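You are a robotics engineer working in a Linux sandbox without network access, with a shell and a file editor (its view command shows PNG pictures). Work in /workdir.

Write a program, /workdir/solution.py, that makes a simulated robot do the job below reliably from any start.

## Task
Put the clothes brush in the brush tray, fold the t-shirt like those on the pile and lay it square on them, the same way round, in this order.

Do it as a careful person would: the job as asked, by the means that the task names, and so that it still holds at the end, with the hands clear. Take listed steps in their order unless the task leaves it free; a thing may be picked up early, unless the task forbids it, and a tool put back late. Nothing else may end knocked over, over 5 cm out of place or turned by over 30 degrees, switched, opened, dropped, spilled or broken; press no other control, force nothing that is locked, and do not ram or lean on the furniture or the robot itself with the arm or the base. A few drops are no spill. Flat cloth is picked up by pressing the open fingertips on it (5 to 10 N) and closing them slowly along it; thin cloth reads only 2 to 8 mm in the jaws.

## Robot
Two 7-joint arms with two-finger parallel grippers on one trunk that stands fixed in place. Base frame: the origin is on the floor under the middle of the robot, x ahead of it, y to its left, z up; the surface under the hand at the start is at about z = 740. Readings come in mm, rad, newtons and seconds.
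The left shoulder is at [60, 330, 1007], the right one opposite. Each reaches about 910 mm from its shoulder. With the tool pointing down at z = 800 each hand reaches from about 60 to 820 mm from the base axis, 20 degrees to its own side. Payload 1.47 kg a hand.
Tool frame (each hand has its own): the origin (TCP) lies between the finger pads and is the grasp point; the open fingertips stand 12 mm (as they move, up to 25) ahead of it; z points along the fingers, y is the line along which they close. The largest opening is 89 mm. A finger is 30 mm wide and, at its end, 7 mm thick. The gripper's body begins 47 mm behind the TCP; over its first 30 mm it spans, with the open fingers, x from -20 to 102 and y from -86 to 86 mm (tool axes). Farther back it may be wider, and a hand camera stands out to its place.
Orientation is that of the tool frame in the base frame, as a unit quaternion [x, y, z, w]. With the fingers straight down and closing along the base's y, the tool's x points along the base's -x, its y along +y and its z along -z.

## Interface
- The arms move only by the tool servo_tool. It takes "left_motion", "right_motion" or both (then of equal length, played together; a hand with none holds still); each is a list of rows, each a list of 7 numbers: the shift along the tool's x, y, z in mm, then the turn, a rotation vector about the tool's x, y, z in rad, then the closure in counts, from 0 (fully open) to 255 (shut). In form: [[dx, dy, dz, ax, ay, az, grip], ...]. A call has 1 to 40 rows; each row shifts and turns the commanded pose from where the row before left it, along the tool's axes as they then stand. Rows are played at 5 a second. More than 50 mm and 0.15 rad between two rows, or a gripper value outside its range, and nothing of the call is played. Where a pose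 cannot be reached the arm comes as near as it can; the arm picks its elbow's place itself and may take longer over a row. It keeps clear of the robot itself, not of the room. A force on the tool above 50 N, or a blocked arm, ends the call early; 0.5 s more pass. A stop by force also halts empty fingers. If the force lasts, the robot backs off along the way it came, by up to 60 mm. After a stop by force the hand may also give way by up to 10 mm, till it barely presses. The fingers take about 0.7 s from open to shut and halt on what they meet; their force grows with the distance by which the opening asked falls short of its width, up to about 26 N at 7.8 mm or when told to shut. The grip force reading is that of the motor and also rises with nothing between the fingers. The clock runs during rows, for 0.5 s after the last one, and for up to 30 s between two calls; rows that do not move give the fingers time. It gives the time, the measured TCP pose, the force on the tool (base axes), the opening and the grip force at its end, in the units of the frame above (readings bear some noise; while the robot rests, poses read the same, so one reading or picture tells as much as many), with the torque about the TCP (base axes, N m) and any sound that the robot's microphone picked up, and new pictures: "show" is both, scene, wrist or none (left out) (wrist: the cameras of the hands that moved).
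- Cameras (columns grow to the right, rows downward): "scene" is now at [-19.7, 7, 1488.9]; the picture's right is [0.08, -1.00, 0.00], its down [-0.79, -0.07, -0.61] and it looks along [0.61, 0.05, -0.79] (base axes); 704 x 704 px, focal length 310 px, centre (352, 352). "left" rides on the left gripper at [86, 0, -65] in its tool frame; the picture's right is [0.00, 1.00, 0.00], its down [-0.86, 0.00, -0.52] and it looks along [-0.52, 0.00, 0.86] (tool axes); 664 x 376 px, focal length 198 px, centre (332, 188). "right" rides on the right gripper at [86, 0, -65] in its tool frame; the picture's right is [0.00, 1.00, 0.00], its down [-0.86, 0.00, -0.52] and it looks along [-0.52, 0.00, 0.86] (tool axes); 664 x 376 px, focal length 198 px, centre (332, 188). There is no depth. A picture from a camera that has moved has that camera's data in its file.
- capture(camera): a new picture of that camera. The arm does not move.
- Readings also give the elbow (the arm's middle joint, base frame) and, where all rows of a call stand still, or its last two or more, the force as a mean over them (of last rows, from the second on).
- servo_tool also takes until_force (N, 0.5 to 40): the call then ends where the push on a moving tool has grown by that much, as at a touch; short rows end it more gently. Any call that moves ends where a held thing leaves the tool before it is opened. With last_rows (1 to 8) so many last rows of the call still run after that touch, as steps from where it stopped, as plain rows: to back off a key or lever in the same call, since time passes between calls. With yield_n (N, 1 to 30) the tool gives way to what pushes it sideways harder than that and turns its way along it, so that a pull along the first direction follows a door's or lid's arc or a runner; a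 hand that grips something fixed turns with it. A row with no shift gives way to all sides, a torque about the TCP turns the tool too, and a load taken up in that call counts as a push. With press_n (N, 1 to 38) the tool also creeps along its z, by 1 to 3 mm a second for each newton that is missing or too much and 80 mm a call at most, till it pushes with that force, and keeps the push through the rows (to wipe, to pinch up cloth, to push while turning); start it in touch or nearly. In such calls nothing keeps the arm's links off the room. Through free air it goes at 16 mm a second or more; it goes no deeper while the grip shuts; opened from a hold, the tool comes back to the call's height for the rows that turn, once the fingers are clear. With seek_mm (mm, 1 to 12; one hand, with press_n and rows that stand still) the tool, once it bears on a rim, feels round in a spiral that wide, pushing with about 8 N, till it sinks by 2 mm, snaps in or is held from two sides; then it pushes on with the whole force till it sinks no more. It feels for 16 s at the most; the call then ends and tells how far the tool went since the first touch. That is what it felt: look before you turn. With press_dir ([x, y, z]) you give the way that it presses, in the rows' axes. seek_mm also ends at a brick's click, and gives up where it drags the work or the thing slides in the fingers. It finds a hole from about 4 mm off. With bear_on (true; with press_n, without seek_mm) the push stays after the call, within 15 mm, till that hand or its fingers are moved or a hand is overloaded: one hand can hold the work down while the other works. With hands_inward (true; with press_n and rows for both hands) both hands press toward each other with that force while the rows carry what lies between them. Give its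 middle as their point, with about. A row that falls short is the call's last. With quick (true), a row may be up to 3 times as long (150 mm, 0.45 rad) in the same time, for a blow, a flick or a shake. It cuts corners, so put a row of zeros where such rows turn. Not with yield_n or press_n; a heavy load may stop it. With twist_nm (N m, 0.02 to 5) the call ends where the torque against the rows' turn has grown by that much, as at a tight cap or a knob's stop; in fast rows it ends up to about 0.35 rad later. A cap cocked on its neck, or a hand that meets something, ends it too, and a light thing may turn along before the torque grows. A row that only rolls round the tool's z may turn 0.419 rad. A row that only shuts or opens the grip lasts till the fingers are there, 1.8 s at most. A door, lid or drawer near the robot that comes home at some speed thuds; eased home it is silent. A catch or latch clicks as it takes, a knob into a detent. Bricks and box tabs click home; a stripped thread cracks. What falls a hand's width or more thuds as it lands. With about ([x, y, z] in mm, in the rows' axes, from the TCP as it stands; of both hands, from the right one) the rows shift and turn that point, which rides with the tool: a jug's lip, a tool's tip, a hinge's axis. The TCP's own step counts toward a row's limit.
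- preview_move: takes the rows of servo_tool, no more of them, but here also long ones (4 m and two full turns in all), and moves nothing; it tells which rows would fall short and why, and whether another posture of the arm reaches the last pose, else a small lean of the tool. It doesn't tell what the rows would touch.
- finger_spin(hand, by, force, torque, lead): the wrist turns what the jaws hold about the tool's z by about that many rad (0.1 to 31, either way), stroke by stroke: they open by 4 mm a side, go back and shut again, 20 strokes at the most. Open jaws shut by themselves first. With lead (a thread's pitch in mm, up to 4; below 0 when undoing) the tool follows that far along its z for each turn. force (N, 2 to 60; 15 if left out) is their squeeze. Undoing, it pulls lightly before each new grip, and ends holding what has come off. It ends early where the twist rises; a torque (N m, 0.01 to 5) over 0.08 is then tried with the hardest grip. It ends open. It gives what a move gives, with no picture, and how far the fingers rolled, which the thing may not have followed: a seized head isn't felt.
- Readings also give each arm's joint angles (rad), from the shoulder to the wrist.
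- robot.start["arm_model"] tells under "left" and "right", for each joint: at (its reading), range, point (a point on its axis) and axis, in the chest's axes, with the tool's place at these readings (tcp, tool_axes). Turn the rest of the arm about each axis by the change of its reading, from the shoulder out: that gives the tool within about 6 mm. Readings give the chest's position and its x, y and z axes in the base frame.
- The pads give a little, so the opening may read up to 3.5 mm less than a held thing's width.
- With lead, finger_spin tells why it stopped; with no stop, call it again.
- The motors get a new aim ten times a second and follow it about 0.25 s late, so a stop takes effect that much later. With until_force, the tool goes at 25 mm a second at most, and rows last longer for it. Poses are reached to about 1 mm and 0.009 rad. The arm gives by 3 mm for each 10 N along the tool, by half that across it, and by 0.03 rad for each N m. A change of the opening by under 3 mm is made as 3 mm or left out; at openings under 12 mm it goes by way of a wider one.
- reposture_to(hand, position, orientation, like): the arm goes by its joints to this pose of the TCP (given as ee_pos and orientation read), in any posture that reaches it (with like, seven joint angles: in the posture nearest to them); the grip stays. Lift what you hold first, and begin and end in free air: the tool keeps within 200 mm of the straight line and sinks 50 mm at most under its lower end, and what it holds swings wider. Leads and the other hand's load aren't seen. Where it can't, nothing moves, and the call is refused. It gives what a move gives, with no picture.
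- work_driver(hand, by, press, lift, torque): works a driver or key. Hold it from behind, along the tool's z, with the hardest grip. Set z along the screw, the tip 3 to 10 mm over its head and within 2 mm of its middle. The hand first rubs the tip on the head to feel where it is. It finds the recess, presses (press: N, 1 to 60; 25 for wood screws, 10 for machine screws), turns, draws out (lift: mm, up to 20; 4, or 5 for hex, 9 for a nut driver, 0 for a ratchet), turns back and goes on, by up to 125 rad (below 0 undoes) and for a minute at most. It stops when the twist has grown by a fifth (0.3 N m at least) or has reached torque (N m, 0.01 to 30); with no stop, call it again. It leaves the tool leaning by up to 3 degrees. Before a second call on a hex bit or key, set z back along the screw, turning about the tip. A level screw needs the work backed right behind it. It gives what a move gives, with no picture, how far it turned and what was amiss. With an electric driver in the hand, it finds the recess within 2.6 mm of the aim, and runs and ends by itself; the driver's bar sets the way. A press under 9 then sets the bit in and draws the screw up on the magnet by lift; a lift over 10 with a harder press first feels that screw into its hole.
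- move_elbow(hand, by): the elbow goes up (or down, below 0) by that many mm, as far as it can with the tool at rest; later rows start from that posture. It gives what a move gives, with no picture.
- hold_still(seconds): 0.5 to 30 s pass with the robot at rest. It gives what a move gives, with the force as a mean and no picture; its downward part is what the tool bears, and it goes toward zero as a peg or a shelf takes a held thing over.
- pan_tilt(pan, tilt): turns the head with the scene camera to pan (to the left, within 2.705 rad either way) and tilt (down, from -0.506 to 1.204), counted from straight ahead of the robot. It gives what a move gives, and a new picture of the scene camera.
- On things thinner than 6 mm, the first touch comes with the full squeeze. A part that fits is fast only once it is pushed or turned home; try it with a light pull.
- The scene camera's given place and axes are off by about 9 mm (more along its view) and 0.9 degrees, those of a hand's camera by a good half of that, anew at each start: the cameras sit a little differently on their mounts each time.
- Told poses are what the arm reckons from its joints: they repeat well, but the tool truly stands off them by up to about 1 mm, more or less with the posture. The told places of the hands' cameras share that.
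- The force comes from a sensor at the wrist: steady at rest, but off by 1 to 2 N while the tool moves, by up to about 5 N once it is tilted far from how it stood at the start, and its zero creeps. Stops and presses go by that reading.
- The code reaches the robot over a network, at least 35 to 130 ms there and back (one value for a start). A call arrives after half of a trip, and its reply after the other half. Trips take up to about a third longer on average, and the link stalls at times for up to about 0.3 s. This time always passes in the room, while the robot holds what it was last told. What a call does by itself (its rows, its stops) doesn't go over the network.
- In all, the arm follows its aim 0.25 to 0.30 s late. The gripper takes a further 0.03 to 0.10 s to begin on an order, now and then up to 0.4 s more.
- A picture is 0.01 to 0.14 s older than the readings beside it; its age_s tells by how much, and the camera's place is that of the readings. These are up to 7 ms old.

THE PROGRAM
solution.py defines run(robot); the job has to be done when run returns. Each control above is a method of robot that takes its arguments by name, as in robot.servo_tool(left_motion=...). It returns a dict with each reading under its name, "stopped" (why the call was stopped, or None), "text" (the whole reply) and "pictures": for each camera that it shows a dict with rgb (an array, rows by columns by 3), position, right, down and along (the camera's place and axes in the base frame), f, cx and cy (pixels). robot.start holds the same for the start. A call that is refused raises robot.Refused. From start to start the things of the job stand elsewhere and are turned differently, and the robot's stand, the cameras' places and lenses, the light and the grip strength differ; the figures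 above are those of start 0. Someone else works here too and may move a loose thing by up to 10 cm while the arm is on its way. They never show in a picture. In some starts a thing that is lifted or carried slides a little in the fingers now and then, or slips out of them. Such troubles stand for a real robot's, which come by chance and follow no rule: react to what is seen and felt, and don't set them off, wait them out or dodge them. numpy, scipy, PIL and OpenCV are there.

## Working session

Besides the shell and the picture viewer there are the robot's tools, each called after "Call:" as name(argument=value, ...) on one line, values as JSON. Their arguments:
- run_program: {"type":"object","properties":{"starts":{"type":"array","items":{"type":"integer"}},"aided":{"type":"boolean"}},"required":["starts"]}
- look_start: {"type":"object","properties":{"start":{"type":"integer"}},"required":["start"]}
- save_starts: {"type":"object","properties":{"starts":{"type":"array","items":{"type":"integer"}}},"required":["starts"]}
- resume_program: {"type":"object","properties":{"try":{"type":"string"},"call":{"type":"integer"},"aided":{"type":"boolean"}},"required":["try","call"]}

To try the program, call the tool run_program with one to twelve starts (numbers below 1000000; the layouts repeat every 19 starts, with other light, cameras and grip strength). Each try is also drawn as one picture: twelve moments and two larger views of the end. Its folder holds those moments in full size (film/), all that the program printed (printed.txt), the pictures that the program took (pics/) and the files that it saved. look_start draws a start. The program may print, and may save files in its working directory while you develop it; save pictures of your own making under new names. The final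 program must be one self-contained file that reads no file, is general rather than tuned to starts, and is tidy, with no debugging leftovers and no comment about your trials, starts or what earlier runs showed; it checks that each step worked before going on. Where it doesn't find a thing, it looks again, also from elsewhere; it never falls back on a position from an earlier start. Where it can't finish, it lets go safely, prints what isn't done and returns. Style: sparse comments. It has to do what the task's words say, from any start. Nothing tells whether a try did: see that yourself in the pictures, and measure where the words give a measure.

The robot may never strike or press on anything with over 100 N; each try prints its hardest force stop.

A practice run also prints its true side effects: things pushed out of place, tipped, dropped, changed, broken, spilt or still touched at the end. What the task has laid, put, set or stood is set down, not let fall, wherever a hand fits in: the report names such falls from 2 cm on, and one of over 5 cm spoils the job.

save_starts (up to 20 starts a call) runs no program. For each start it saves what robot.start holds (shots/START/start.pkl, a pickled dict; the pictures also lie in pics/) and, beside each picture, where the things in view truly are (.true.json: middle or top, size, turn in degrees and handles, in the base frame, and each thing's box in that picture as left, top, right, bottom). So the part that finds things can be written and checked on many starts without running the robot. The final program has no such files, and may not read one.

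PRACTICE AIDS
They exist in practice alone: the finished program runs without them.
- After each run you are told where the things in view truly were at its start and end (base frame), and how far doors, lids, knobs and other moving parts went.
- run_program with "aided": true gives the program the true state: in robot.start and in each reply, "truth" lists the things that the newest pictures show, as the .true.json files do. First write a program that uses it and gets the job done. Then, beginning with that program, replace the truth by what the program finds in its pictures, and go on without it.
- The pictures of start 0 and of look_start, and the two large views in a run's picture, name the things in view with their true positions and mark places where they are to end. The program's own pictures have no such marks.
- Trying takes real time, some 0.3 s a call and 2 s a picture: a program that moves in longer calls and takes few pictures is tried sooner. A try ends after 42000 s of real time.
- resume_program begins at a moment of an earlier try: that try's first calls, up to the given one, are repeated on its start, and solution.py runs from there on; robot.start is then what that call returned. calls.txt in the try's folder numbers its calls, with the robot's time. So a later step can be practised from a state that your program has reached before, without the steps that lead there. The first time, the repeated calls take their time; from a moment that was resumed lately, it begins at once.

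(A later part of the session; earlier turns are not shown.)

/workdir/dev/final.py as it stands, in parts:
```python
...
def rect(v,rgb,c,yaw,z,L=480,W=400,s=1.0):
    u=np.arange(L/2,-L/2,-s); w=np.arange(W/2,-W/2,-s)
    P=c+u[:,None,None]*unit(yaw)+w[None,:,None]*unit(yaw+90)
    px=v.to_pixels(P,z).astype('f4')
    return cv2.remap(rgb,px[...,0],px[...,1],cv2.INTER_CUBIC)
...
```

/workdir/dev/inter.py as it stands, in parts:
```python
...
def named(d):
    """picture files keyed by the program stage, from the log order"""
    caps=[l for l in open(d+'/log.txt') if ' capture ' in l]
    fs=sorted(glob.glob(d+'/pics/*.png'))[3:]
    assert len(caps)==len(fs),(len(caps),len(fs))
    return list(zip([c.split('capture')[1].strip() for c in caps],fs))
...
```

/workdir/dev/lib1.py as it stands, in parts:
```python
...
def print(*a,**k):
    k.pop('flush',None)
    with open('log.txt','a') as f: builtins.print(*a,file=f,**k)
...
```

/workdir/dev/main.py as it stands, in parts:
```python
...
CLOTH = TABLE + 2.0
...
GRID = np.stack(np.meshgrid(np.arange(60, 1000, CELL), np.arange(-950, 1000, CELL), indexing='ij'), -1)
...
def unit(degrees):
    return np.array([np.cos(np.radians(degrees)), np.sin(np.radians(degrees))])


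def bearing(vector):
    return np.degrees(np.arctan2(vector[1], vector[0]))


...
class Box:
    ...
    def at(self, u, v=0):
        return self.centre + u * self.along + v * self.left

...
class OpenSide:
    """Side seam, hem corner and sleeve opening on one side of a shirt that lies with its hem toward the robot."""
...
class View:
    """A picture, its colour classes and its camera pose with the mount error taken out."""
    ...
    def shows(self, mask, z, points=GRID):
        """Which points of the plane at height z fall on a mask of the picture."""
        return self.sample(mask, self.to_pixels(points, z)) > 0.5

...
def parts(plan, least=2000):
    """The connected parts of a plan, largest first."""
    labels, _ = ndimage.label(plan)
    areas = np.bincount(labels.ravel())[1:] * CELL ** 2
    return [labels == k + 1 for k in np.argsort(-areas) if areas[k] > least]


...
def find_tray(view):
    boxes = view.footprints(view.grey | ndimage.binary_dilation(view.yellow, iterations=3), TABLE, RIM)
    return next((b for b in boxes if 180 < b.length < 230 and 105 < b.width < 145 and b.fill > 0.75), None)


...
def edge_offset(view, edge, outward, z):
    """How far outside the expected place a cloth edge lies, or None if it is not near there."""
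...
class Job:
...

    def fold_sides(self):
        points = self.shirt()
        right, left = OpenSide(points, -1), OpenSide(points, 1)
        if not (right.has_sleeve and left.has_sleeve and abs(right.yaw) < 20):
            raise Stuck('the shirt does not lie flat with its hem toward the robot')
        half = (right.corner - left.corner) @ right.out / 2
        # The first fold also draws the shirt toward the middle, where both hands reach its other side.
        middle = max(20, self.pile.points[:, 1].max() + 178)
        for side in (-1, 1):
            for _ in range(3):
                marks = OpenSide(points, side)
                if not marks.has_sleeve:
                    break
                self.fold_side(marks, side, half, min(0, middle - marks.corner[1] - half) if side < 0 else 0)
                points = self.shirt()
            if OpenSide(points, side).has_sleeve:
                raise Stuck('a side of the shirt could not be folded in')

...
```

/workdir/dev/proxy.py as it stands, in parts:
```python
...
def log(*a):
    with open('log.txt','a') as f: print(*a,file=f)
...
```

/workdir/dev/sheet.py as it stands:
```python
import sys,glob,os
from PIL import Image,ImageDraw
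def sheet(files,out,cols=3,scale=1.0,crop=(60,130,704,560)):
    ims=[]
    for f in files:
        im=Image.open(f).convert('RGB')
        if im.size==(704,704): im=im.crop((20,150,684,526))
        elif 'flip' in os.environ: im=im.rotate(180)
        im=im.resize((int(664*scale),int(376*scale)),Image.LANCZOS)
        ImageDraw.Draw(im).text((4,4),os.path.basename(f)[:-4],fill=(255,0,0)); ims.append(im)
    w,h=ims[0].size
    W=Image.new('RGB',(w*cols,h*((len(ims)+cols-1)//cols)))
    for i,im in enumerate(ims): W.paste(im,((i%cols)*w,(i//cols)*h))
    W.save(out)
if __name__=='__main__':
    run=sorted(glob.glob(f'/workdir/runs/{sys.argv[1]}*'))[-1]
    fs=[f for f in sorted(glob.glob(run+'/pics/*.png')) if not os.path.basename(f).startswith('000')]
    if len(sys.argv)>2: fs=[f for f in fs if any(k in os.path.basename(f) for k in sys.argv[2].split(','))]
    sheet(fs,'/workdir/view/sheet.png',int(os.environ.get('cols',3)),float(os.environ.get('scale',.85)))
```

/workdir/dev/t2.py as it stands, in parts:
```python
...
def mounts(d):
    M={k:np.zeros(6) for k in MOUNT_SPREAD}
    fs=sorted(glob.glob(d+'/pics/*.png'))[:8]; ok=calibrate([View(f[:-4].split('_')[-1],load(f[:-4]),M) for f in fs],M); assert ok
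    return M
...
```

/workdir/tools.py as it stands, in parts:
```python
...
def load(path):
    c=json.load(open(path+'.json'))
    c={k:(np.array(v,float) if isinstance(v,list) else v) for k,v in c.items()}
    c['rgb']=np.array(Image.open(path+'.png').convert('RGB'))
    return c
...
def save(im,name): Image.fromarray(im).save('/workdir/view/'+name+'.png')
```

```bash
cd /workdir/dev; cat > tw.py <<'E'
import sys,re,glob,ast
import numpy as np
for d in sorted(glob.glob(f'/workdir/runs/{sys.argv[1]}_start*')):
    L=open(d+'/log.txt').read().split('\n#'); out=[]
    for b in L:
        ws={w[0]:(np.array(eval(w[1])),eval(w[2]),float(w[3])) for w in re.findall(r'(left|right) p=(\[[^\]]*\]) F=(\[[^\]]*\]) w=([\d.]+)',b)}
        if ('pinch<take_p' in b or 'lay_on_pile' in b) and len(ws)==2 and ws['left'][2]<20: out.append(f"{ws['left'][2]}/{ws['right'][2]} (Fz {ws['left'][1][2]},{ws['right'][1][2]})")
    print(d.split('start')[1].rjust(3),' -> '.join(out))
E
python tw.py 012; python - <<'E'
from inter import *
from sheet import sheet
fs=[]
for s in (0,4,14):
    N=named(f'/workdir/runs/012_start{s}')
    fs+=[f for n,f in N if 'take_package' in n and 'pinch' in n]
r='/workdir/runs/009_start0/pics/'
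print([os.path.basename(f) for f in sorted(glob.glob(r+'*.png'))][-14:])
fs=fs[:2]+sorted(glob.glob(r+'*.png'))[-12:-2]
sheet(fs,'/workdir/view/sheet.png',3,0.85)
E
```

```text
  0 6.8/7.6 (Fz 6.6,6.5) -> 5.2/7.2 (Fz -0.5,-0.9) -> 4.3/6.8 (Fz -1.0,-1.1) -> 4.0/6.8 (Fz 1.4,0.5)
  1 6.8/7.9 (Fz 7.2,6.3) -> 4.8/7.9 (Fz -0.9,-1.0) -> 4.3/7.6 (Fz 0.7,-1.3) -> 4.0/7.2 (Fz 0.6,0.9)
 10 6.0/7.2 (Fz 7.6,6.9) -> 4.8/6.8 (Fz -0.9,-0.6) -> 4.0/6.0 (Fz -1.2,-0.4) -> 3.6/5.2 (Fz 0.2,0.1)
 14 6.5/6.5 (Fz 7.0,7.3) -> 4.4/6.1 (Fz -0.8,-0.3) -> 4.1/5.1 (Fz -1.6,-0.5) -> 3.7/5.1 (Fz 1.2,2.0)
 16 7.6/7.6 (Fz 7.6,6.4) -> 5.2/7.2 (Fz -0.3,-1.3) -> 3.2/6.8 (Fz -0.2,-1.1) -> 2.8/6.0 (Fz 0.9,-0.3)
  2 
  3 
  4 6.5/7.6 (Fz 6.5,7.5) -> 6.5/7.6 (Fz -0.4,-0.9) -> 4.3/7.3 (Fz -0.6,-0.3) -> 3.5/6.5 (Fz 1.8,0.1)
  5 6.5/7.6 (Fz 7.1,6.1) -> 5.0/6.8 (Fz -0.9,-0.5) -> 4.7/6.5 (Fz -0.6,-0.3) -> 4.3/6.1 (Fz 1.8,1.4)
  6 
  7 6.8/7.1 (Fz 7.0,6.9) -> 4.8/6.8 (Fz -0.6,-0.8) -> 4.1/6.8 (Fz -1.2,-0.5) -> 3.1/6.5 (Fz 0.3,0.6)
  8 6.3/7.3 (Fz 7.2,6.5) -> 4.5/6.3 (Fz -0.8,-0.7) -> 3.8/5.9 (Fz -2.0,-0.8) -> 3.5/4.9 (Fz 0.8,-0.2)
['067_left.png', '068_right.png', '069_left.png', '069_right.png', '071_scene.png', '072_left.png', '072_right.png', '073_scene.png', '074_left.png', '074_right.png', '075_scene.png', '082_right.png', '085_left.png', '087_scene.png']
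```

View /workdir/view/sheet.png

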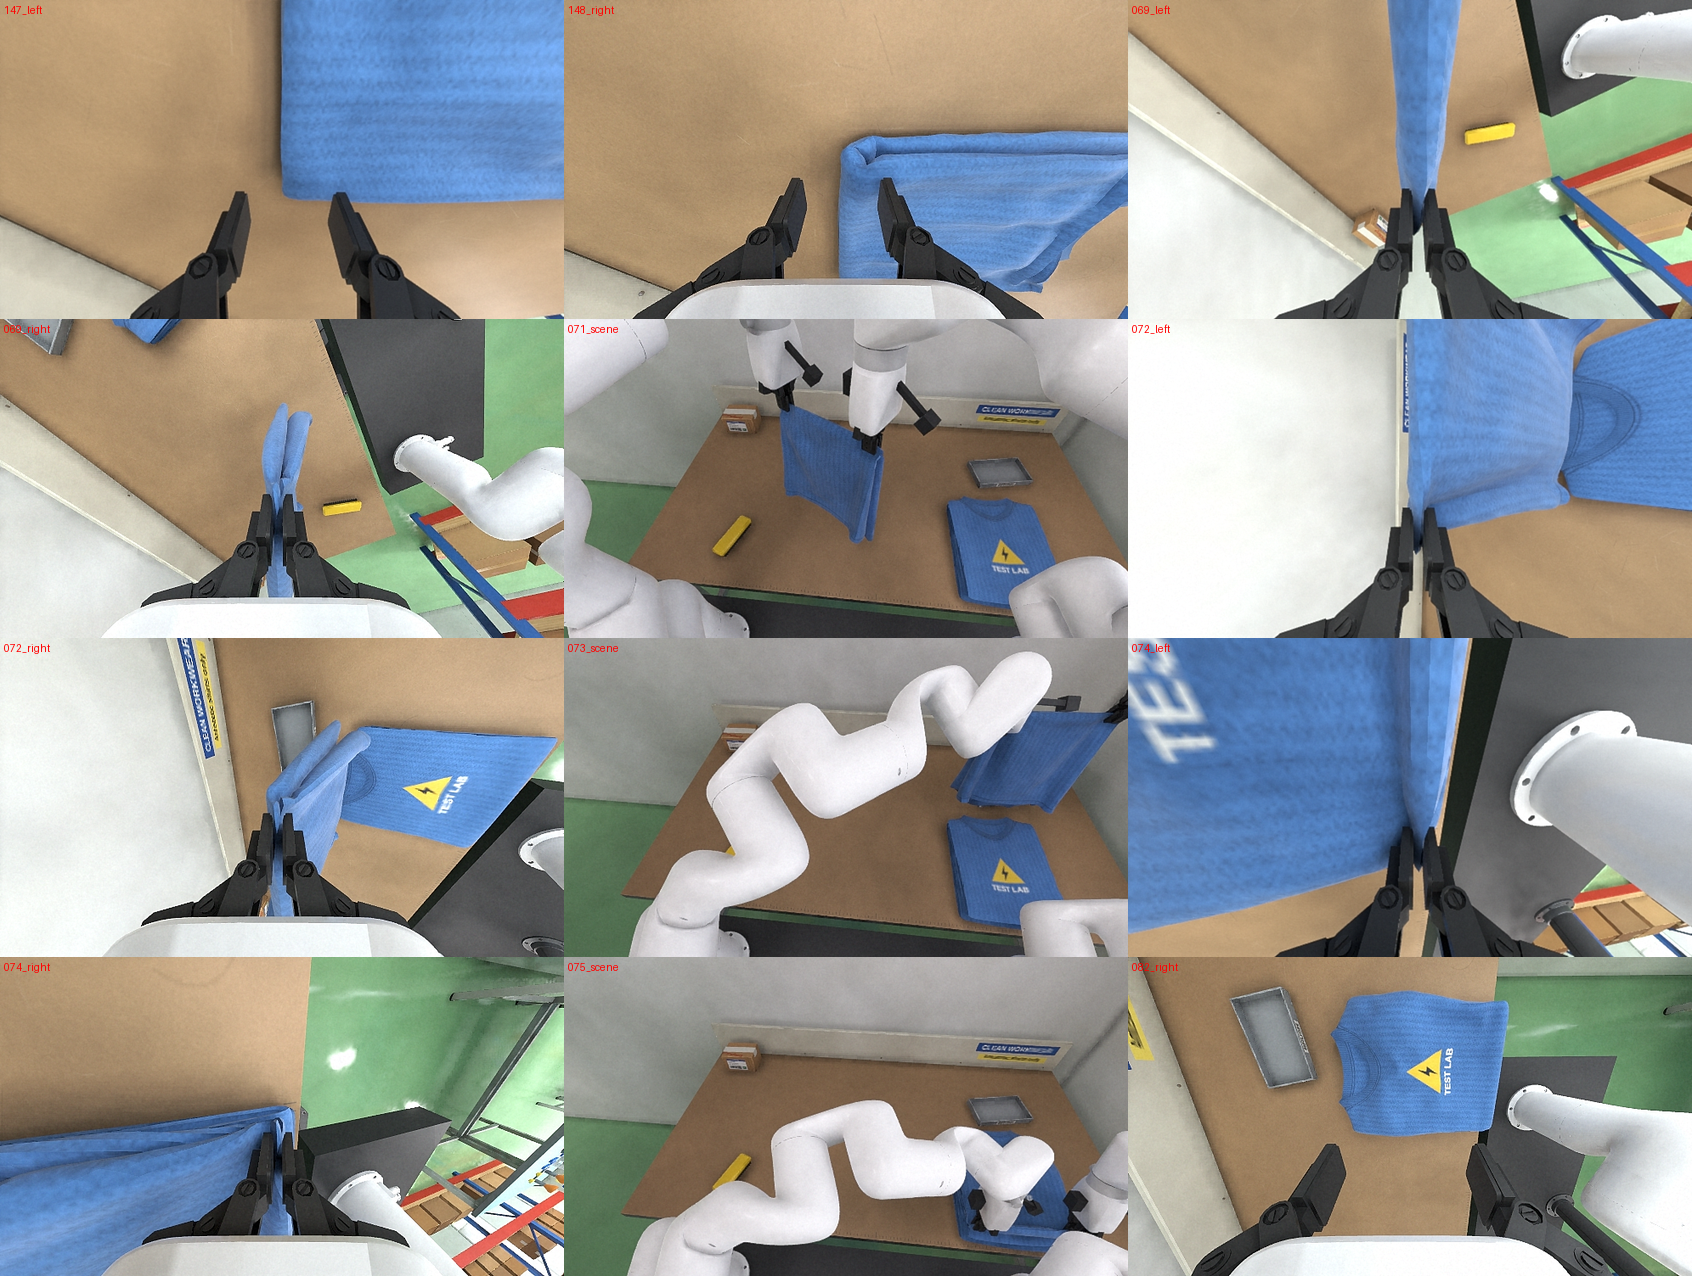

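```bash
cd /workdir/dev; for s in 0 14 4 18 1 12 3 5; do echo -n "$s: "; grep -v TRUTH ../runs/009_start$s/log.txt | grep -o -E "(left|right) p.* w=[0-9.]+" | sed 's/ p=.* w=/ /' | awk '$2<20{printf "%s%s ", substr($1,1,1), $2}' | rev | cut -c1-60 | rev; done; grep -n -A32 "def transfer2" lib2.py | cut -c1-220
```

```text
0: 14: 4: 18: 1: 12: 3: 5: 124:def transfer2(b,t,pile,V):
125-    F,ang,L=frame(t)
126-    if DRY: ang=V['theta']; L=365; F=np.array([440,80])-unit(ang)*L/2
127-    n=wrap(ang+180); v=V.get('fv',115); d=V['fd']; w0=V['fw']; fix=V.get('fix',1)
128-    look(b,right=(F-unit(n)*110,1150,n,15))
129-    b.go('pre',left=([*(F+unit(n+90)*(v+70)),900],ori(n,-80)),right=([*(F-unit(n+90)*(v+50)),900],ori(n,-80)))
130-    pinch(b,{h:(F+unit(n+90)*v*s,unit(n),ori(n,-90)) for h,s in SIDE.items()},w0,d,fix=fix,z=748,force=V.get('ff',7))
131-    see(b,'left','right')
132-    G=np.mean([b.p(h)[:2] for h in SIDE],0); dd=d if fix==1 else (F-G)@unit(n)+12
133-    H=L-dd+V.get('extra',25); top=779; v+=V.get('fspread',0)
134-    def at(G,z,n,pl,sl,pr): 
135-        R={'left':ori(n,-90,pl,-sl),'right':ori(n,-90,pr,0)}
136-        return {h:(grasp([*(G+unit(n+90)*v*s),z+DRY],R[h]),R[h]) for h,s in SIDE.items()}
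137-    pl=np.array(pile['centre'][:2]); pa=pile['yaw']+90
138-    E=pl-unit(pa)*(186-dd+V.get('extra',25)*0); over=V.get('over',0)
139-    G1=G-unit(n)*(H*.5); zh=top+H+10
140-    W=[at(G-unit(n)*H*.25,742+H*.45,n,0,0,0),at(G1,742+H*.9,n,0,0,0),at(G1,zh,n,0,0,0)]
141-    b.go('lift',step=35,show='wrist',**{h:[w[h] for w in W] for h in SIDE}); shirt(b)
142-    G2=pl+unit(pa)*(186-15+over)
143-    W=[at(G1+(G2-G1)*f,zh,n+(pa-n)*min(1,f*1.25),50*f,25*f*f,25*f) for f in np.linspace(0,1,17)[1:]]
144-    b.go('carry',hold=3,show='wrist',**{h:[w[h] for w in W] for h in SIDE}); shirt(b)
145-    W=[at(E+(G2-E)*f,top+14+(zh-top-14)*(f**1.15),pa,50*f-10*(1-f),25*f,25*f-20*(1-f)) for f in np.linspace(1,0,15)[1:]]
146-    b.go('lay',show='wrist',**{h:[w[h] for w in W] for h in SIDE}); shirt(b)
147-    release(b,{h:-unit(pa) for h in SIDE},sweep=V.get('fsweep',30))
148-    b.go('away',left=(b.p('left')+[120,150,100],),right=(b.p('right')+[120,0,100],))
149-    b.go('away',left=([400,330,1000],pose(0)),right=([420,-400,1000],pose(-60)))
150-    b.log('home',b.r.reposture_to(hand='right',position=[400,-330,1000],orientation=Rot.from_matrix(pose(-60)).as_quat().tolist(),like=[0,-.4,0,2.2,0,1.3,1]),['right'])
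151-    b.go('open',right=(None,None,0))
152-    look(b,right=(pl-[0,20],1180,-90,15))
153-    b.go('away',right=([500,-450,1100],pose(-30)))
154-    look(b,left=((390,pl[1]+380),960,90,-25))
155-    b.go('away',left=([400,330,1000],pose(0)),right=([450,-100,1050],pose(0)))
156-    return shirt(b)bash: rev: command not found
bash: rev: command not found
bash: rev: command not found
bash: rev: command not found
bash: rev: command not found
bash: rev: command not found
bash: rev: command not found
bash: rev: command not found
bash: rev: command not found
bash: rev: command not found
bash: rev: command not found
bash: rev: command not found
bash: rev: command not found
bash: rev: command not found
bash: rev: command not found
bash: rev: command not found
```

```bash
cd /workdir/dev; for s in 0 14 4 18 1 12 3 5; do echo -n "$s: "; grep -v TRUTH ../runs/009_start$s/log.txt | grep -o -E "(left|right) p.* w=[0-9.]+" | sed 's/ p=.* w=/ /' | awk '$2<20{printf "%s%s\n", substr($1,1,1), $2}' | tail -8 | tr '\n' ' '; echo; done; python - <<'E'
from inter import *
from sheet import sheet
fs=[]
for s in (0,4,18,12,1,5):
    r=f'/workdir/runs/009_start{s}/pics/'
    fs+=[sorted(glob.glob(r+'*right.png'))[-1],sorted(glob.glob(r+'*left.png'))[-1]]
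sheet(fs,'/workdir/view/sheet.png',4,0.72)
E
```

```text
0: l7.9 r7.2 l7.2 r7.2 l6.8 r6.8 l6.8 r6.5 
14: l8.2 r9.2 l7.5 r8.8 l6.8 r7.5 l6.5 r7.1 
4: l8.1 r8.1 l7.6 r7.6 l7.6 r7.6 l7.6 r7.6 
18: l7.6 r8.4 l7.2 r8.0 l6.8 r7.6 l6.8 r7.2 
1: l8.4 r10.3 l7.9 r10.0 l7.6 r9.2 l7.9 r9.2 
12: l7.6 r7.2 l7.2 r7.2 l6.8 r6.8 l6.8 r7.2 
3: l11.2 r11.2 l11.2 r10.8 l10.0 r10.3 l9.6 r10.3 
5: l10.4 r9.4 l10.1 r8.6 l8.6 r8.3 l9.4 r8.3 
```

View /workdir/view/sheet.png

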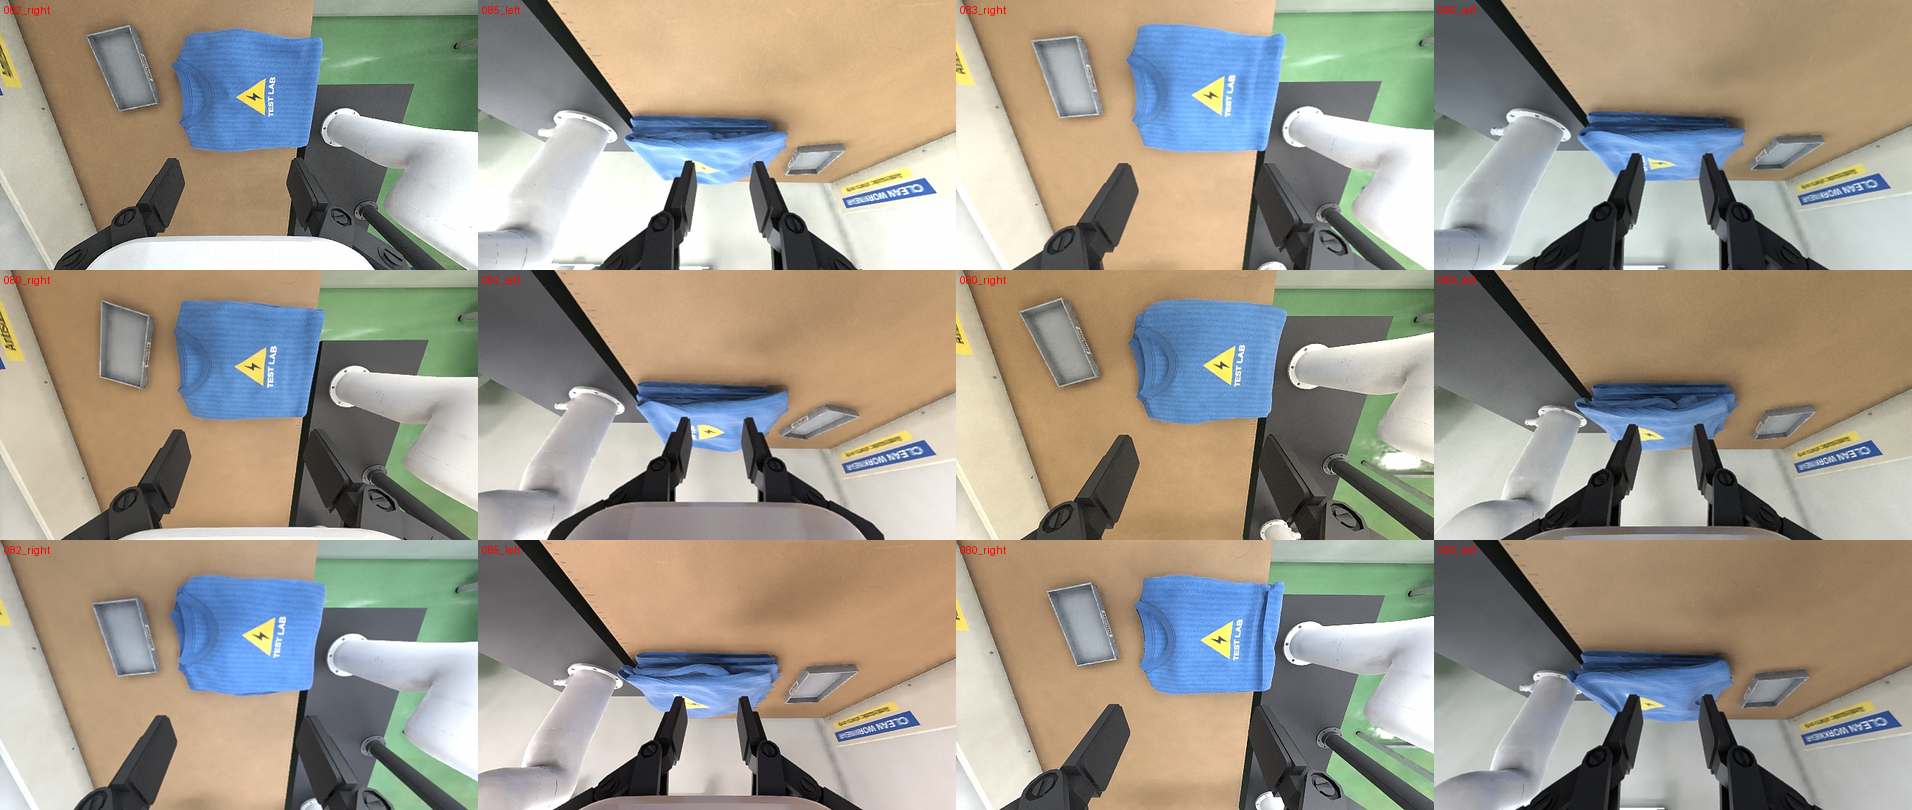

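```bash
cd /workdir/dev; python - <<'E'
from inter import *
ims=[]
for s in (1,2,3):
    d=f'/workdir/runs/012_start{s}'; M=mounts(d); N=named(d)
    sh=[f for n,f in N if n.startswith('scene') and 'shirt' in n.split('<')[2:3]]
    v=View('scene',load(sh[0][:-4]),M); m=OpenSide(GRID[parts(v.shows(v.blue,CLOTH),50000)[0]],-1); tray=find_tray(v)
    c=load([f for n,f in N if 'fold_side' in n and n.startswith('right')][0][:-4]); w=View('right',c,M)
    off=edge_offset(w,m.cuff,m.cuff_out,CLOTH+2); print(s,off,bearing(m.cuff_out))
    col=[]
    for z in (743,764):
        yaw=bearing(m.cuff_out)+90
        im=rect(w,c['rgb'],m.cuff,yaw,z,160,200,1/3)
        def px(P): P=np.atleast_2d(P)-m.cuff; return np.c_[300-3*P@unit(yaw+90),240-3*P@unit(yaw)].astype(np.int32)
        cv2.polylines(im,[px([tray.at(i*tray.length/2,j*tray.width/2) for i,j in((1,1),(1,-1),(-1,-1),(-1,1))])],True,(0,255,0),1)
        for a,b,colr in((28,36,(255,0,0)),(10,18,(255,255,0))):
            cv2.polylines(im,[px([m.cuff+m.cuff_out*(off+o)+unit(yaw)*k for o,k in((a,15),(b,15),(b,-15),(a,-15))])],True,colr,1)
        cv2.drawMarker(im,(300,240),(255,255,255)); col.append(im)
    ims.append(np.vstack(col))
save(np.hstack(ims),'m')
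E
```

```text
1 8.5 -121.08750532347995
2 8.5 -119.19748604606445
3 4.5 -120.83783194468725
```

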